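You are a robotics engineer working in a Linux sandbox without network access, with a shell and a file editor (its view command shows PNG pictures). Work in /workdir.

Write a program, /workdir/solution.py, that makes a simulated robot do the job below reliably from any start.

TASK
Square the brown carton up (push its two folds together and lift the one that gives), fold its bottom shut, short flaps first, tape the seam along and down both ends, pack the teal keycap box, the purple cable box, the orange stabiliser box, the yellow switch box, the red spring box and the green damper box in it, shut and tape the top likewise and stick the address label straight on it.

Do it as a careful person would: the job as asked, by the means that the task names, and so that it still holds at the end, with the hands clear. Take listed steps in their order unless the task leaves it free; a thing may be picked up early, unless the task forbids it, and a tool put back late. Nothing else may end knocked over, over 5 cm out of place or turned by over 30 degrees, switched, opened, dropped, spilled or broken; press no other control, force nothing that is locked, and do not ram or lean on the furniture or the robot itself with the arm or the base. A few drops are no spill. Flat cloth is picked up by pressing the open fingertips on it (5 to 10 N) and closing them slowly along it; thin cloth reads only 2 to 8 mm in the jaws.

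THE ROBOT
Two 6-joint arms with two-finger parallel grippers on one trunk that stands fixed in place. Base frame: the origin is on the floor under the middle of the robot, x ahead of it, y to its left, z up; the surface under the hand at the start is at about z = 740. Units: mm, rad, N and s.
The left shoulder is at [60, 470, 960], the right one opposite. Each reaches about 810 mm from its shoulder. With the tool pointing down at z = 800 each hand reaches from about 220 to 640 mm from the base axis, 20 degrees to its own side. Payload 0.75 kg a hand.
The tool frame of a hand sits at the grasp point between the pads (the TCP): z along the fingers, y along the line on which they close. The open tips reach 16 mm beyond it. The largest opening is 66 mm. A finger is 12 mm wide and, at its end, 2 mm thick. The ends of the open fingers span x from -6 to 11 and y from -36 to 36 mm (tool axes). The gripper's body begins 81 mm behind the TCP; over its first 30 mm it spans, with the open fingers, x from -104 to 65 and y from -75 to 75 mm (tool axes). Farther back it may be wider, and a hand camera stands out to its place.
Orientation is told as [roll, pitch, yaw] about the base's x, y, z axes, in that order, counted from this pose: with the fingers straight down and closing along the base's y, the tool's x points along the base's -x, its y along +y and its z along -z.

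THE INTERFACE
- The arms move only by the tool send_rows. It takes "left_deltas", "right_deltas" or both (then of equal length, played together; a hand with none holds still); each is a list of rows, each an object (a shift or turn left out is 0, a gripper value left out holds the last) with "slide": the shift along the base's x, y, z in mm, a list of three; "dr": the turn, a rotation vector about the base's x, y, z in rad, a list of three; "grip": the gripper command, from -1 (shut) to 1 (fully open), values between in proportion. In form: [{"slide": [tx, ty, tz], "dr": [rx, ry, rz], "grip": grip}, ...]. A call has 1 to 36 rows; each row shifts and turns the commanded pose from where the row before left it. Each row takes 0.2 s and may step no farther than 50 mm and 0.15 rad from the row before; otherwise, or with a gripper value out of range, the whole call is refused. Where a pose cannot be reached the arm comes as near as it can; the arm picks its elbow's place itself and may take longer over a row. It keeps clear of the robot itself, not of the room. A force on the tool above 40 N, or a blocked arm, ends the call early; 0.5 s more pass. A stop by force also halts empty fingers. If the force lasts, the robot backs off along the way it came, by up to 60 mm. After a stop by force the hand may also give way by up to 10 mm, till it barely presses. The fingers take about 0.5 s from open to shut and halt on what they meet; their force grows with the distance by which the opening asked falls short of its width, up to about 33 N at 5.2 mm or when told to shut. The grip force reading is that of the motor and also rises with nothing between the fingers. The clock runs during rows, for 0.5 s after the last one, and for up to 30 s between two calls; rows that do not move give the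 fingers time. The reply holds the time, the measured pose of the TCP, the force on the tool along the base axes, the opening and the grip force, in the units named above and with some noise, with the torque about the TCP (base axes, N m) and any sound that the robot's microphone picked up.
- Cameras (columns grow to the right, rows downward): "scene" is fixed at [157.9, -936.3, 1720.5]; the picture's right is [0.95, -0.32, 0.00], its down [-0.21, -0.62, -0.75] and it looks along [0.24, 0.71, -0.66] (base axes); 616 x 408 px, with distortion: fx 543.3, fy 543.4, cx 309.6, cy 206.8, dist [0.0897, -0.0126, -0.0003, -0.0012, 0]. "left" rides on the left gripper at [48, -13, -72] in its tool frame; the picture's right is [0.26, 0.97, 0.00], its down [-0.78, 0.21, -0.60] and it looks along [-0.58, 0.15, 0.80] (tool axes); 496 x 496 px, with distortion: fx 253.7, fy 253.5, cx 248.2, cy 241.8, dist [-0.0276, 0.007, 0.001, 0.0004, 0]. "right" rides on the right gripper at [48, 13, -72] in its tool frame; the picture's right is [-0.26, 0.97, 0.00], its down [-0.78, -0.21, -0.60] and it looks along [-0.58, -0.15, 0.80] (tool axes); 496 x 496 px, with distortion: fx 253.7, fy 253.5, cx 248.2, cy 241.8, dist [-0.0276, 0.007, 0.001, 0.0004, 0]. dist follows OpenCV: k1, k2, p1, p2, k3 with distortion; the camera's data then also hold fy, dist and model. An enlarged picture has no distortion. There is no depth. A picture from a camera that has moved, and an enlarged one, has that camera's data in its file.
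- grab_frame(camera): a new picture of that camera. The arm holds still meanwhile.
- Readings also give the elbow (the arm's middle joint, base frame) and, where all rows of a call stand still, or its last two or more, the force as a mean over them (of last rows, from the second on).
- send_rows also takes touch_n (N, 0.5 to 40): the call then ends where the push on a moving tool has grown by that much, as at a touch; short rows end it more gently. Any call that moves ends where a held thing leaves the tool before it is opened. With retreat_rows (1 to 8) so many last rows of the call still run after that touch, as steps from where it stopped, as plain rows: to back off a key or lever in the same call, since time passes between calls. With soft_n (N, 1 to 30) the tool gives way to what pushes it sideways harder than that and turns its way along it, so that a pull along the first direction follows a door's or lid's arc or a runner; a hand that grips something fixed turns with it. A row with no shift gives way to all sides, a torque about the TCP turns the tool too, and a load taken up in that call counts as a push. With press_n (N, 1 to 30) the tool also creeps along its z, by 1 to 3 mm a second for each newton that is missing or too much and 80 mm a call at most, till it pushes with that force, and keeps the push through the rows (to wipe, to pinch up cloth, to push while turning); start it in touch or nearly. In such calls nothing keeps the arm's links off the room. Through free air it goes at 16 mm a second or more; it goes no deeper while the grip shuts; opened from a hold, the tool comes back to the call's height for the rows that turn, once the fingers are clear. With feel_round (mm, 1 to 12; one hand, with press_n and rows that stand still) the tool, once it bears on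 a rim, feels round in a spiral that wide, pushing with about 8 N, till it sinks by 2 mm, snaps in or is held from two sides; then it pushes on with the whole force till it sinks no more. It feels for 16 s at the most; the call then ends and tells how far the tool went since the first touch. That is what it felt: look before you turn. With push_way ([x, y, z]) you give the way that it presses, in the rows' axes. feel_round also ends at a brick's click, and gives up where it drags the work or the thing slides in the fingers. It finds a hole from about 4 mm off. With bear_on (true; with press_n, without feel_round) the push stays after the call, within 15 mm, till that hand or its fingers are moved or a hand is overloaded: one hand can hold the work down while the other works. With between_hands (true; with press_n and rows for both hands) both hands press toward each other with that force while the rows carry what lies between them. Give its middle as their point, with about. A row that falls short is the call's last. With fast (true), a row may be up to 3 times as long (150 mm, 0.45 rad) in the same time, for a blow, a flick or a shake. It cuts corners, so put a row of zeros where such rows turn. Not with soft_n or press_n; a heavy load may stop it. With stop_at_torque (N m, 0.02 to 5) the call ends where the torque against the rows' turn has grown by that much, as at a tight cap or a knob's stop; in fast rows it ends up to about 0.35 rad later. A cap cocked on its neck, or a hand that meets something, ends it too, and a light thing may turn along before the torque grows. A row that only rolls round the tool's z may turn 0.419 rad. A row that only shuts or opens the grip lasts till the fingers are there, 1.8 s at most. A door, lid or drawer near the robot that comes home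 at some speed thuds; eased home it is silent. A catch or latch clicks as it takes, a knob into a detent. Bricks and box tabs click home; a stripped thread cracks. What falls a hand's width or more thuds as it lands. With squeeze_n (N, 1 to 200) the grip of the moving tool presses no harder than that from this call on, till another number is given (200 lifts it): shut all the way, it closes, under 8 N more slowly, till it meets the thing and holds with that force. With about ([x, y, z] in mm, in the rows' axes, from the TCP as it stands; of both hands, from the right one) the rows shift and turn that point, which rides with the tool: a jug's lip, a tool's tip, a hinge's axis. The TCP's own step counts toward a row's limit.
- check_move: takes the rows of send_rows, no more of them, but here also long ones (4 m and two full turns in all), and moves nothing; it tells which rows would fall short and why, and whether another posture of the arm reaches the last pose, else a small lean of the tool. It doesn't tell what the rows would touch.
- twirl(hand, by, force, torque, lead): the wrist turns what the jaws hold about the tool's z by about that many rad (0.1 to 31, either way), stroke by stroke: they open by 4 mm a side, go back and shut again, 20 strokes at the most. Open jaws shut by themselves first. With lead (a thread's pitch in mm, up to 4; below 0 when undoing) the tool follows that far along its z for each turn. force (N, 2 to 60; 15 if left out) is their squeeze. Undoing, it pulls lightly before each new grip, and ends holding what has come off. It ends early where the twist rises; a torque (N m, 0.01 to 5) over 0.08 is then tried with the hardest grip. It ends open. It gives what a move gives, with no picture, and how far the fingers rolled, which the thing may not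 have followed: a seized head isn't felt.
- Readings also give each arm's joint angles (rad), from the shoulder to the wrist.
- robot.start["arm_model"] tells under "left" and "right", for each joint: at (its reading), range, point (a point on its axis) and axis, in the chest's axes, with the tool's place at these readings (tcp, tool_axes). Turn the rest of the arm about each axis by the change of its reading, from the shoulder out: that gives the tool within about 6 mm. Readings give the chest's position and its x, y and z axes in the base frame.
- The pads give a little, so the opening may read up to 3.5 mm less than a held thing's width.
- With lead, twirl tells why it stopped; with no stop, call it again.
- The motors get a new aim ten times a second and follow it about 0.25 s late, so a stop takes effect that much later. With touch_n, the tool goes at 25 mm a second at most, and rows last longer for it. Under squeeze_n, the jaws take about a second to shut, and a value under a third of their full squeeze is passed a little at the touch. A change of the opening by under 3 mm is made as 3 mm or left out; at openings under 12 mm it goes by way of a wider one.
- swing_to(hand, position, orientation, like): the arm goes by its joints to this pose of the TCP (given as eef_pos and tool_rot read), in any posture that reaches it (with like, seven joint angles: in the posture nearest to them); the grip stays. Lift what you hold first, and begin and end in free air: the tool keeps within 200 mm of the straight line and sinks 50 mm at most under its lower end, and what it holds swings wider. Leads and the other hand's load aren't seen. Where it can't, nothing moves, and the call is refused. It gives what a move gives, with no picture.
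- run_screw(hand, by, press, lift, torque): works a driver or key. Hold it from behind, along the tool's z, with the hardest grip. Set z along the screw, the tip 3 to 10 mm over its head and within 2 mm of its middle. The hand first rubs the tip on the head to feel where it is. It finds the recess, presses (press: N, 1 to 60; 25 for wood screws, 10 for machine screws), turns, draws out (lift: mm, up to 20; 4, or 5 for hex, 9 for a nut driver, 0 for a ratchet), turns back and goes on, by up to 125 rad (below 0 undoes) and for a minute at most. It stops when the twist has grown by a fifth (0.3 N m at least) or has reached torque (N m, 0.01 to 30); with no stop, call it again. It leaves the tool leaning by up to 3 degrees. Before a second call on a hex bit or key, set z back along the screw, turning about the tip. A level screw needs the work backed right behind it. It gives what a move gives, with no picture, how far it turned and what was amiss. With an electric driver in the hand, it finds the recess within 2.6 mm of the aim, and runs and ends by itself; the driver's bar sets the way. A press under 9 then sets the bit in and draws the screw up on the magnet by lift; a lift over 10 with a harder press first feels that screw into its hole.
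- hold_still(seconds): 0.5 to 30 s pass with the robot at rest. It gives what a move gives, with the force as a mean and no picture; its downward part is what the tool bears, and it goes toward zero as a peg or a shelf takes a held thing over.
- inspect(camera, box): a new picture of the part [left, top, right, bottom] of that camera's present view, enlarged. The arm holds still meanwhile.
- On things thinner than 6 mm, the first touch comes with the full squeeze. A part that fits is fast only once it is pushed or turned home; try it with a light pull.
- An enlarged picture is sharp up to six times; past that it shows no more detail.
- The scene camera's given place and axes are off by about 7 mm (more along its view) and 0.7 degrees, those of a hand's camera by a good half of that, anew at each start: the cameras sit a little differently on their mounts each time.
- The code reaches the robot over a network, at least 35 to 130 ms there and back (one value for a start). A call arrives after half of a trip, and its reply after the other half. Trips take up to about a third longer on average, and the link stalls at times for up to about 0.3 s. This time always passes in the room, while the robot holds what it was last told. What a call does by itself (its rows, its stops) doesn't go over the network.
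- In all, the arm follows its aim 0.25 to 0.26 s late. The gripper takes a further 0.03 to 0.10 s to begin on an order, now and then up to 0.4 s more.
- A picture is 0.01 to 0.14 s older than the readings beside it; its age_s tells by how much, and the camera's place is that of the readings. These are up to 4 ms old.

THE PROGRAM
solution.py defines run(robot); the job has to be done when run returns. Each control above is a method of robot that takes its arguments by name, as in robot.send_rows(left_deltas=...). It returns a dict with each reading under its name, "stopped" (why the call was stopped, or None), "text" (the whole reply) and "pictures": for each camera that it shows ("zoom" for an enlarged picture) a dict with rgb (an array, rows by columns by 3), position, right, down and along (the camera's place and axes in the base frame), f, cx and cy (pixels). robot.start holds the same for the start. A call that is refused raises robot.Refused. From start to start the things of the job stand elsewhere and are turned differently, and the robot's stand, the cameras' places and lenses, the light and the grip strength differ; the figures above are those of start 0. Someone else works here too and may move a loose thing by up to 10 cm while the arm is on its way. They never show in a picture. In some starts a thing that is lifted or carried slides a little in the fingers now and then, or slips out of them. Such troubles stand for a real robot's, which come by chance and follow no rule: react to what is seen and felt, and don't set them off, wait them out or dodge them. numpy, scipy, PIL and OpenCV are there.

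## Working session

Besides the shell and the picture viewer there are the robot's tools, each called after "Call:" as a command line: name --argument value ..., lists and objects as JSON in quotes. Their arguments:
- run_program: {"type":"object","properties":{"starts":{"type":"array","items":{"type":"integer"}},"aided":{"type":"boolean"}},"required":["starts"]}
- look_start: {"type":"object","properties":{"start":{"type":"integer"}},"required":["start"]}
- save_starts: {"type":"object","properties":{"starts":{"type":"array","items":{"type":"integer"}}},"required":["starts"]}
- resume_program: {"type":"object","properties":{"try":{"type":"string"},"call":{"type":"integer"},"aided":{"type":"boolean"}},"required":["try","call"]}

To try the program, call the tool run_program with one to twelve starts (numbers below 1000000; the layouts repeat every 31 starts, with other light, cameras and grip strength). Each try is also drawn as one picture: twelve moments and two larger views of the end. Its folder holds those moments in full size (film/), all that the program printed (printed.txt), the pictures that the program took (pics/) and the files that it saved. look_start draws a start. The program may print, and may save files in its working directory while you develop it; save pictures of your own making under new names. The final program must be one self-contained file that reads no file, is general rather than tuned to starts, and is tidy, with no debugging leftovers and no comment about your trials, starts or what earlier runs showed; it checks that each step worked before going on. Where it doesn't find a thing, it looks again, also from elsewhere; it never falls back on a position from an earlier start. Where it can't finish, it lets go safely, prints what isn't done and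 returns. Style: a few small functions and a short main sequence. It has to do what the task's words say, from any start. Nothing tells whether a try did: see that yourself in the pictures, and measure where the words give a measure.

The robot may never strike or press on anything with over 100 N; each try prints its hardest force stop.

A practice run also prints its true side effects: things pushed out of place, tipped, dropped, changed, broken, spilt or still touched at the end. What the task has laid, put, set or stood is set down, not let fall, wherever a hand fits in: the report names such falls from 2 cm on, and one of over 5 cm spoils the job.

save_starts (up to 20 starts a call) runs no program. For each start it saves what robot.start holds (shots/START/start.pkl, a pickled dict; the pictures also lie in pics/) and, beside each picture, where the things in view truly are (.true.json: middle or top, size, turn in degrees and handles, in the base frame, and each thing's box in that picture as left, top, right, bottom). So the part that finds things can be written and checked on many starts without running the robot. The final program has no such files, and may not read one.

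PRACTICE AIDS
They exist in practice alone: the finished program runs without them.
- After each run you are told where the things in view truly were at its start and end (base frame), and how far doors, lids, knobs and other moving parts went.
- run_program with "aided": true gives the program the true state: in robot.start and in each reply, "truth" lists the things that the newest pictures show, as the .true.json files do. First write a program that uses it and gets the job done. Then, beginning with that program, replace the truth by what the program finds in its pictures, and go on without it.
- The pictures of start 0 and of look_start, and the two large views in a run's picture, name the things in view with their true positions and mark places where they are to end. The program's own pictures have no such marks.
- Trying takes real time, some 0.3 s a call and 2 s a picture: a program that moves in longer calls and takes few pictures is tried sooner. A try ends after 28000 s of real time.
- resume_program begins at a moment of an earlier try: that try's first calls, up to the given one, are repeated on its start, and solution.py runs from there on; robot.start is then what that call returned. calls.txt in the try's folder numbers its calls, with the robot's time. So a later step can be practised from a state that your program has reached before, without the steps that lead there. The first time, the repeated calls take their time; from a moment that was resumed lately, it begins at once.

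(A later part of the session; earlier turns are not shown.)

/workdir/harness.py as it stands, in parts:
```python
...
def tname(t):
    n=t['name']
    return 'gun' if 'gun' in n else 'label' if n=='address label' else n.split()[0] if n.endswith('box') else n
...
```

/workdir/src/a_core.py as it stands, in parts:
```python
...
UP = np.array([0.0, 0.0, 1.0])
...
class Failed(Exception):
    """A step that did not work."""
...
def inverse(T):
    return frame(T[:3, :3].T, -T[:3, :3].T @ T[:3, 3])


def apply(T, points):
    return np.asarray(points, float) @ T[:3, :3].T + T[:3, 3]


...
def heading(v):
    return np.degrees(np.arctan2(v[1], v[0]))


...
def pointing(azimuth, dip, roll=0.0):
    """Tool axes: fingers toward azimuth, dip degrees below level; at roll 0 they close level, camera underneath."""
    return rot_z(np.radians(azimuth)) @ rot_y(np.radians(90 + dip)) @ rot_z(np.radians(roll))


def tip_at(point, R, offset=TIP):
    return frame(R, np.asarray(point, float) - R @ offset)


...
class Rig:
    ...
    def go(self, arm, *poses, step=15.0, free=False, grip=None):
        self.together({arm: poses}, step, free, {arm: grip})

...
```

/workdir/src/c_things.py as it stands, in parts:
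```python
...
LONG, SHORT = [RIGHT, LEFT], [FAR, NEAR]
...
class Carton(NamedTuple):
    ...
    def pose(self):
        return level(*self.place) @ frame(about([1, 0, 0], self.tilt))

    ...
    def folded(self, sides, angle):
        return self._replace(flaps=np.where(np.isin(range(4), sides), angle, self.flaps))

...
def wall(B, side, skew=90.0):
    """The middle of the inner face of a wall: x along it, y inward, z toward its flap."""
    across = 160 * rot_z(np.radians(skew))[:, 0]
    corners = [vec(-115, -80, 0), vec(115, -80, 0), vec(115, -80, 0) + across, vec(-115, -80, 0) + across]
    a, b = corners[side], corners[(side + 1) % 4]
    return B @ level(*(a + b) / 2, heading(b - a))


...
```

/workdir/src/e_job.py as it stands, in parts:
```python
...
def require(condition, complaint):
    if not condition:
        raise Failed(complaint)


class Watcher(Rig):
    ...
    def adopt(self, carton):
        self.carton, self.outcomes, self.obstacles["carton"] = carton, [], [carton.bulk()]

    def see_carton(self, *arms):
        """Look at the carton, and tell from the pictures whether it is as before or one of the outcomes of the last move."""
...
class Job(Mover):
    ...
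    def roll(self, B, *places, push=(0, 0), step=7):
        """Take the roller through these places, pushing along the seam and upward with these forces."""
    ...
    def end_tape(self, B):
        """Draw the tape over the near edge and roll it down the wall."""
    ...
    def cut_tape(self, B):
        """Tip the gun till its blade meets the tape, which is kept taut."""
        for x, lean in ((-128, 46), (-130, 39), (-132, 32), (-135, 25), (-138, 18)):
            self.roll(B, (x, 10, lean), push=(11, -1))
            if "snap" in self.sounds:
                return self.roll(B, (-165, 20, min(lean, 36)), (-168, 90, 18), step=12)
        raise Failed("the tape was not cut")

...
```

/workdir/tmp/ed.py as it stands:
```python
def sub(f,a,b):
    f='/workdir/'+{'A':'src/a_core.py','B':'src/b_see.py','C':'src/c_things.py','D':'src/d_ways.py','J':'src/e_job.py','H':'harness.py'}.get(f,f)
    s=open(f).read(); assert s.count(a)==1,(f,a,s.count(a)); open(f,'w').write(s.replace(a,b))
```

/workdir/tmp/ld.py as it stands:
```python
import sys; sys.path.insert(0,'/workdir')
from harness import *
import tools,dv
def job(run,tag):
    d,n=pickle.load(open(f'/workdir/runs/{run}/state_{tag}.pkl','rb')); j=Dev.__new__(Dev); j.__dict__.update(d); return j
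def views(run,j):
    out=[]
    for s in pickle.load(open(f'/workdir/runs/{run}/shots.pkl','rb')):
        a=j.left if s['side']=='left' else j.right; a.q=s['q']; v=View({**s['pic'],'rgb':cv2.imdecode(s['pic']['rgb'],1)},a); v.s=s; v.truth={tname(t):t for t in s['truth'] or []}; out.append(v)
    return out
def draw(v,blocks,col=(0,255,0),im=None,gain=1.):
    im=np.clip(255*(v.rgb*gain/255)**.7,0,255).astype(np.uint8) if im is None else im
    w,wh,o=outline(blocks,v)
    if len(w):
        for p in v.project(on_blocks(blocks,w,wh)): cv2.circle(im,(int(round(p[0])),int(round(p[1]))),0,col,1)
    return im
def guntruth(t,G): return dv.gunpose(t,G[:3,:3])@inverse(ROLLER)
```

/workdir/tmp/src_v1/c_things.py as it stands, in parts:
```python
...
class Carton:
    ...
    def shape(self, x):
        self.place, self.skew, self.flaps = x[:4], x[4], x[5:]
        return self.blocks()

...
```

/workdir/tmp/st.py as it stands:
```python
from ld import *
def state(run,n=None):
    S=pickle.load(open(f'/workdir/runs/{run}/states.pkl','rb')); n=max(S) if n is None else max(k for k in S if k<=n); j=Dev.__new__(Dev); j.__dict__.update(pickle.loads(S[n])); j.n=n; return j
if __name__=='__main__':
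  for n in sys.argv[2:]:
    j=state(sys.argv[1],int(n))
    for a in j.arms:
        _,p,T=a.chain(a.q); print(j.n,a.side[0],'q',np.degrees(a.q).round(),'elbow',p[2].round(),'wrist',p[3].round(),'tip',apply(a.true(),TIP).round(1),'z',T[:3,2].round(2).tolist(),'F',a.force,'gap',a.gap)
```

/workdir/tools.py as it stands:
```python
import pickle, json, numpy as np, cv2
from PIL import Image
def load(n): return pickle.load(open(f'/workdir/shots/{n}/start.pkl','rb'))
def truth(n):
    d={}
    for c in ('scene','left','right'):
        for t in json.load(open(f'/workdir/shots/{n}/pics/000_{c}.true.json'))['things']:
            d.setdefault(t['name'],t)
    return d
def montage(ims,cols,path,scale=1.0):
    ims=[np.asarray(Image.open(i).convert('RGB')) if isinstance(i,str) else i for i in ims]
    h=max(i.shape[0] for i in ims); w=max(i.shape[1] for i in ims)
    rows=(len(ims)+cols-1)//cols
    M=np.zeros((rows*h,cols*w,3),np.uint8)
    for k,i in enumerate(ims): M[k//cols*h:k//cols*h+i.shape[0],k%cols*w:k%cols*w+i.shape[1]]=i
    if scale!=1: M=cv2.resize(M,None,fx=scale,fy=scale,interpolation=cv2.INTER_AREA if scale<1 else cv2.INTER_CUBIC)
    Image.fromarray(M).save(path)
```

```bash
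cd /workdir; sed -n 300,337p runs/112_start337/calls.txt | tr '\n' ';'; python3 -c "
import cv2,glob,numpy as np
fs=sorted(glob.glob('runs/113_start337/pics/*zoom*.png')); print(len(fs))
f=cv2.imread('runs/112_start337/film/10_828s.png'); print(f.shape)
g=cv2.imread('runs/112_start337/film/09_629s.png')
h,w=f.shape[:2]
ims=[cv2.resize(x[int(h*.3):int(h*.9),int(w*.2):int(w*.7)],(510,380)) for x in (g,f)]+[cv2.resize(cv2.imread(fs[i]),(510,380)) for i in (0,1,9,-3)]
ims=[(255*(i/255)**.65).astype(np.uint8) for i in ims]
cv2.imwrite('tmp/m.png',np.vstack([np.hstack(ims[:3]),np.hstack(ims[3:])]))"
```

```text
300 732.3 s hold_still;301 735.3 s send_rows;302 741.7 s send_rows;303 741.7 s grab_frame;304 747.1 s send_rows;305 747.1 s grab_frame;306 754.4 s send_rows;307 759.8 s send_rows;308 762.7 s send_rows;309 766.5 s send_rows;310 773.1 s send_rows;311 773.2 s grab_frame;312 778.5 s send_rows;313 778.5 s grab_frame;314 783.7 s send_rows;315 783.7 s grab_frame;316 786.1 s send_rows;317 786.2 s grab_frame;318 787.9 s send_rows;319 789.9 s send_rows;320 790.8 s send_rows;321 793.8 s send_rows;322 793.8 s grab_frame;323 795.1 s send_rows;324 795.1 s grab_frame;325 799.8 s send_rows;326 801.0 s send_rows;327 804.2 s send_rows;328 808.5 s send_rows;329 808.6 s grab_frame;330 812.2 s send_rows;331 816.4 s send_rows;332 820.1 s send_rows;333 824.1 s send_rows;334 828.3 s send_rows;335 834.9 s send_rows;336 838.9 s send_rows;337 845.4 s send_rows;18
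(400, 640, 3)
```

View /workdir/tmp/m.png

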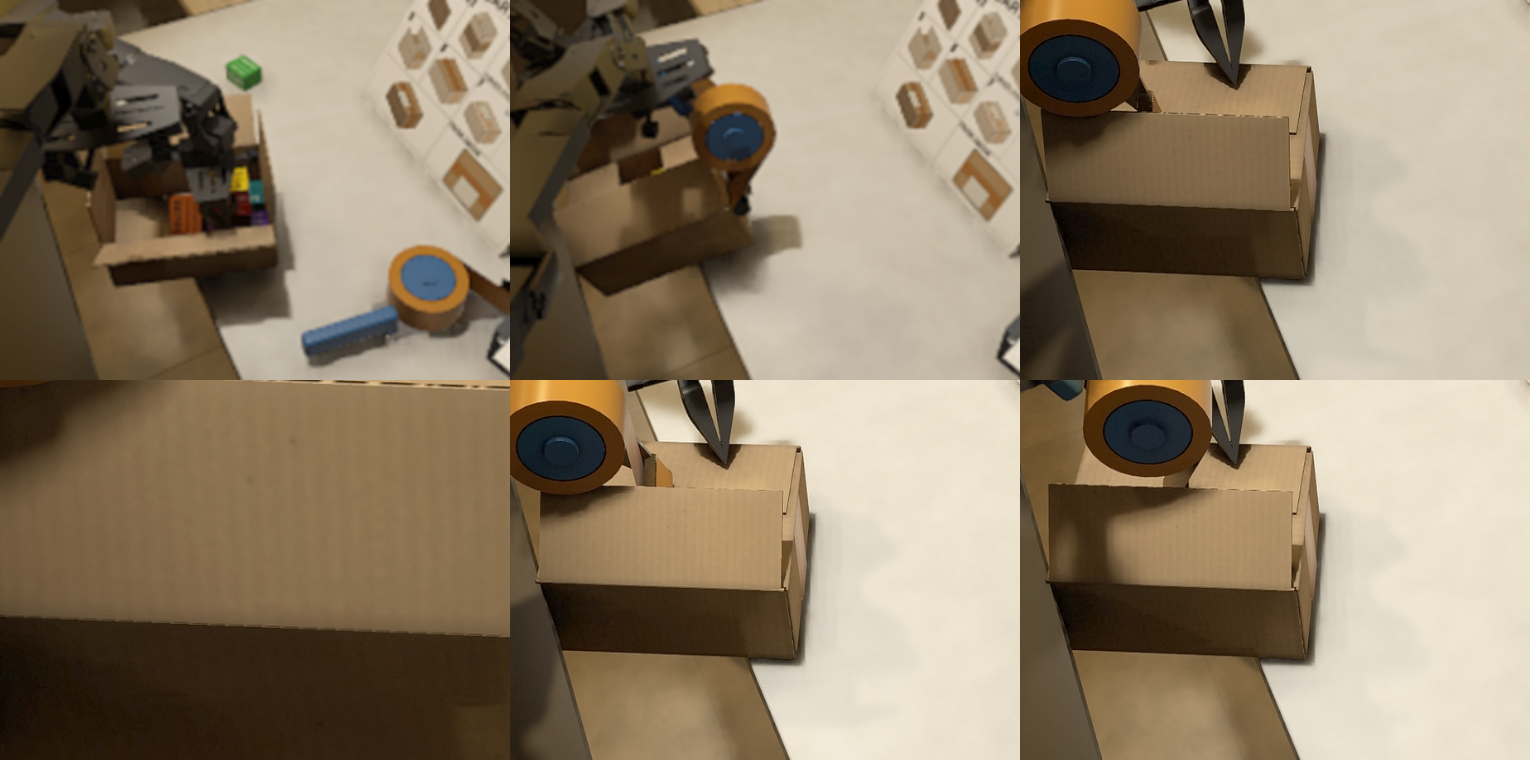

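```bash
cd /workdir/tmp && cat > t6.py <<'E'
from st import *
import glob
seen={}
for f in sorted(glob.glob('/workdir/runs/*/states.pkl'))[::-1]:
    run=f.split('/')[-2]; n=int(run.split('start')[1])%31
    if n in seen: continue
    try: j=state(run)
    except Exception as e: continue
    if getattr(j,'table',None) is None: continue
    P=PLAN[j.table]; ys=(-100,0,100,200); e=[P[np.abs(P[:,1]-y)<3][:,0].min() for y in ys]
    L=apply(inverse(PACKING),np.c_[P,np.full(len(P),790)]); c=[L[np.abs(L[:,1]-y)<4][:,0].min() for y in (-80,0,80)]
    seen[n]=(run,e,np.round(c).tolist(),round(heading(j.at['label'][:3,0])),j.at['label'][:2,3].round())
for n in sorted(seen): print(n,*seen[n])
import tools
for n in range(31):
    if n not in seen:
        T={tname(t):t for t in tools.truth(n).values()}; print(n,T['label']['centre'],T['label']['yaw']+90)
E
python3 t6.py
```

```text
1 091_start1 [np.float64(272.0), np.float64(276.0), np.float64(280.0), np.float64(288.0)] [-64.0, -91.0, -117.0] -5 [ 468. -419.]
2 100_start2 [np.float64(236.0), np.float64(236.0), np.float64(236.0), np.float64(236.0)] [-107.0, -137.0, -169.0] 0 [ 509. -355.]
3 098_start3 [np.float64(180.0), np.float64(180.0), np.float64(184.0), np.float64(188.0)] [-167.0, -193.0, -225.0] -2 [ 478. -402.]
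4 099_start4 [np.float64(244.0), np.float64(244.0), np.float64(244.0), np.float64(244.0)] [-98.0, -130.0, -160.0] 0 [ 487. -417.]
5 092_start5 [np.float64(232.0), np.float64(232.0), np.float64(232.0), np.float64(232.0)] [-111.0, -143.0, -173.0] 0 [ 521. -384.]
6 098_start6 [np.float64(216.0), np.float64(220.0), np.float64(224.0), np.float64(228.0)] [-124.0, -151.0, -178.0] 3 [ 467. -473.]
7 101_start7 [np.float64(288.0), np.float64(288.0), np.float64(284.0), np.float64(284.0)] [-52.0, -87.0, -117.0] 5 [ 456. -416.]
8 091_start8 [np.float64(220.0), np.float64(224.0), np.float64(224.0), np.float64(228.0)] [-120.0, -151.0, -182.0] 1 [ 511. -296.]
9 105_start9 [np.float64(304.0), np.float64(308.0), np.float64(312.0), np.float64(320.0)] [-30.0, -56.0, -83.0] 9 [ 603. -483.]
10 101_start10 [np.float64(256.0), np.float64(260.0), np.float64(264.0), np.float64(268.0)] [-82.0, -108.0, -135.0] -5 [ 620. -350.]
11 091_start11 [np.float64(224.0), np.float64(228.0), np.float64(232.0), np.float64(232.0)] [-116.0, -145.0, -173.0] 9 [ 371. -379.]
12 092_start12 [np.float64(216.0), np.float64(220.0), np.float64(224.0), np.float64(228.0)] [-124.0, -154.0, -182.0] 9 [ 636. -394.]
13 101_start13 [np.float64(256.0), np.float64(260.0), np.float64(268.0), np.float64(276.0)] [-82.0, -103.0, -130.0] 15 [ 571. -480.]
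14 101_start14 [np.float64(224.0), np.float64(228.0), np.float64(232.0), np.float64(236.0)] [-116.0, -143.0, -169.0] -11 [ 486. -467.]
15 092_start15 [np.float64(184.0), np.float64(184.0), np.float64(184.0), np.float64(184.0)] [-163.0, -193.0, -225.0] 21 [ 395. -428.]
18 097_start18 [np.float64(240.0), np.float64(240.0), np.float64(240.0), np.float64(240.0)] [-104.0, -134.0, -164.0] 1 [ 485. -565.]
20 092_start20 [np.float64(208.0), np.float64(216.0), np.float64(220.0), np.float64(224.0)] [-129.0, -155.0, -182.0] 18 [ 609. -334.]
21 111_start21 [np.float64(232.0), np.float64(232.0), np.float64(232.0), np.float64(232.0)] [-111.0, -143.0, -173.0] -5 [ 604. -465.]
22 106_start22 [np.float64(244.0), np.float64(252.0), np.float64(264.0), np.float64(272.0)] [-90.0, -112.0, -135.0] 0 [ 562. -405.]
23 106_start23 [np.float64(240.0), np.float64(240.0), np.float64(240.0), np.float64(244.0)] [-104.0, -134.0, -160.0] 0 [ 511. -506.]
24 106_start24 [np.float64(292.0), np.float64(292.0), np.float64(292.0), np.float64(292.0)] [-48.0, -78.0, -108.0] 0 [ 564. -501.]
25 091_start25 [np.float64(236.0), np.float64(236.0), np.float64(240.0), np.float64(240.0)] [-107.0, -134.0, -164.0] 12 [ 581. -530.]
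26 092_start26 [np.float64(236.0), np.float64(236.0), np.float64(236.0), np.float64(236.0)] [-107.0, -137.0, -169.0] 3 [ 447. -441.]
27 113_start337 [np.float64(288.0), np.float64(296.0), np.float64(304.0), np.float64(312.0)] [-48.0, -69.0, -92.0] 16 [ 670. -393.]
0 [561.0, -400.0, 815.0] 0.0
16 [561.0, -400.0, 815.0] 0.0
17 [579.0, -374.0, 815.0] 2.0
19 [561.0, -350.0, 815.0] 0.0
28 [450.0, -389.0, 815.0] 18.0
29 [449.0, -389.0, 815.0] 1.0
30 [622.0, -411.0, 815.0] -11.0
```

```bash
cd /workdir && python3 harness.py 27 > tmp/d_old.txt 2>&1 & cd /workdir/tmp && sleep 3 && python3 - <<'E'
from ed import sub
sub('D','''    """The open left fingers press both long flaps down at the near end, and later leave to the side."""
    way = [(B @ tip_at((-70, y, z), pointing(0, 45, 180)), -down * UP)''','''    """The open left fingers press both long flaps down, well inside the table's edge, and later leave to the side."""
    way = [(B @ tip_at((-22, y, z), pointing(0, 45, 180)), -down * UP)''')
sub('J','''        self.roll(B, (98, 63, 20), (-5, 63, 15), push=(0, -12))''','''        self.roll(B, (98, 63, 20), (43, 63, 15), push=(0, -12))''')
sub('J','''        self.roll(B, (-105, 63, 45), push=(0, -12))
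        self.end_tape(B)
        self.cut_tape(B)
        self.go(left, *back, free=True)
        self.adopt(self.carton.folded(LONG, 90))
        B = self.see_carton(left).pose()
''','''        self.roll(B, (-5, 63, 15), (-105, 63, 45), push=(0, -12))
        stuck, cut = self.end_tape(B), self.cut_tape(B)
        self.go(left, *back, free=True)
        self.outcomes = [self.carton.folded(LONG, 90)]
        require(stuck and cut, "the tape does not end on the near wall")
        B = self.see_carton(left).pose()
''')
sub('J','''        """Draw the tape over the near edge and roll it down the wall."""''','''        """Draw the tape over the near edge and roll it down the wall. Tells whether it was heard to run."""''')
sub('J','''            if "rip" in self.sounds:
                return
        raise Failed("the tape does not take on the near wall")
''','''            if "rip" in self.sounds:
                return True
        return False
''')
sub('J','''        """Tip the gun till its blade meets the tape, which is kept taut."""''','''        """Tip the gun till its blade meets the taut tape, and lift it away. Tells whether the tape was heard to snap."""''')
sub('J','''                return self.roll(B, (-165, 20, min(lean, 36)), (-168, 90, 18), step=12)
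        raise Failed("the tape was not cut")
''','''                self.roll(B, (-165, 20, min(lean, 36)), (-168, 90, 18), step=12)
                return True
        self.roll(B, (-145, 135, 18), step=12)
        return False
''')
E
grep -n "def tape" -A32 ../src/e_job.py; cd /workdir; python3 harness.py 27 > tmp/d_new.txt 2>&1; wait; grep -E "tape|roll|END|ishap" tmp/d_old.txt; echo; grep -E "tape|roll|END|ishap" tmp/d_new.txt
```

```text
455:    def tape(self):
456-        """Run the tape up the far end, along the seam and down the near end, and cut it."""
457-        left, right, place = self.left, self.right, PACKING if self.carton.under else self.taping
458-        self.adopt(self.carton.folded(LONG, 50))
459-        if not self.carton.stands_at(place, 22, 7.5):
460-            self.move_carton(place)
461-        self.take_gun()
462-        self.seat(right)
463-        B = self.see_carton(left).pose()
464-        way, aside = straddling(B)
465-        self.travel(left, way + aside, grip=1)
466-        self.settle(left, way[0][0])
467-        self.go(left, *way[1:], step=8)
468-        self.obstacles["carton"] = [self.carton.folded(LONG, 90).bulk()]
469-        self.travel(right, [rolling(B, *place) @ right.hold for place in
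470-                            ((160, 95, 30), (156, 45, 15), (138, -4, 5), (115, 65, 15), (0, 65, 15), (-115, 65, 45), (-130, 5, 55), (-130, 5, 30))])
471-        self.seat(right)
472-        self.start_tape(B)
473-        self.roll(B, (98, 63, 20), (43, 63, 15), push=(0, -12))
474-        self.go(left, *aside, step=12)
475-        way, back = steadying(B)
476-        self.travel(left, way, grip=-1)
477-        self.go(left, *way[1:], step=10)
478-        self.roll(B, (-5, 63, 15), (-105, 63, 45), push=(0, -12))
479-        stuck, cut = self.end_tape(B), self.cut_tape(B)
480-        self.go(left, *back, free=True)
481-        self.outcomes = [self.carton.folded(LONG, 90)]
482-        require(stuck and cut, "the tape does not end on the near wall")
483-        B = self.see_carton(left).pose()
484-        require(shows_tape(self.view(left), B), "the tape does not lie along the seam")
485-        self.rest(left)
486-
487-    def return_gun(self):
      ! end_tape:440>roll:421 {'rshelfload': 4}
      ! cut_tape:448>roll:421 {'rshelfload': 2}
      ! cut_tape:450>roll:421 {'rshelfload': 2}
  906 END

      ! attempt:603>tape:467 {'lcarton': 5}
      ! attempt:603>tape:474 {'lcarton': 5}
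      ! attempt:603>tape:467 {'lcarton': 5}
      ! attempt:603>tape:474 {'lcarton': 5}
      ! end_tape:440>roll:421 {'rshelfload': 4}
      ! cut_tape:448>roll:421 {'rshelfload': 2}
      ! cut_tape:450>roll:421 {'rshelfload': 2}
  905 END
```

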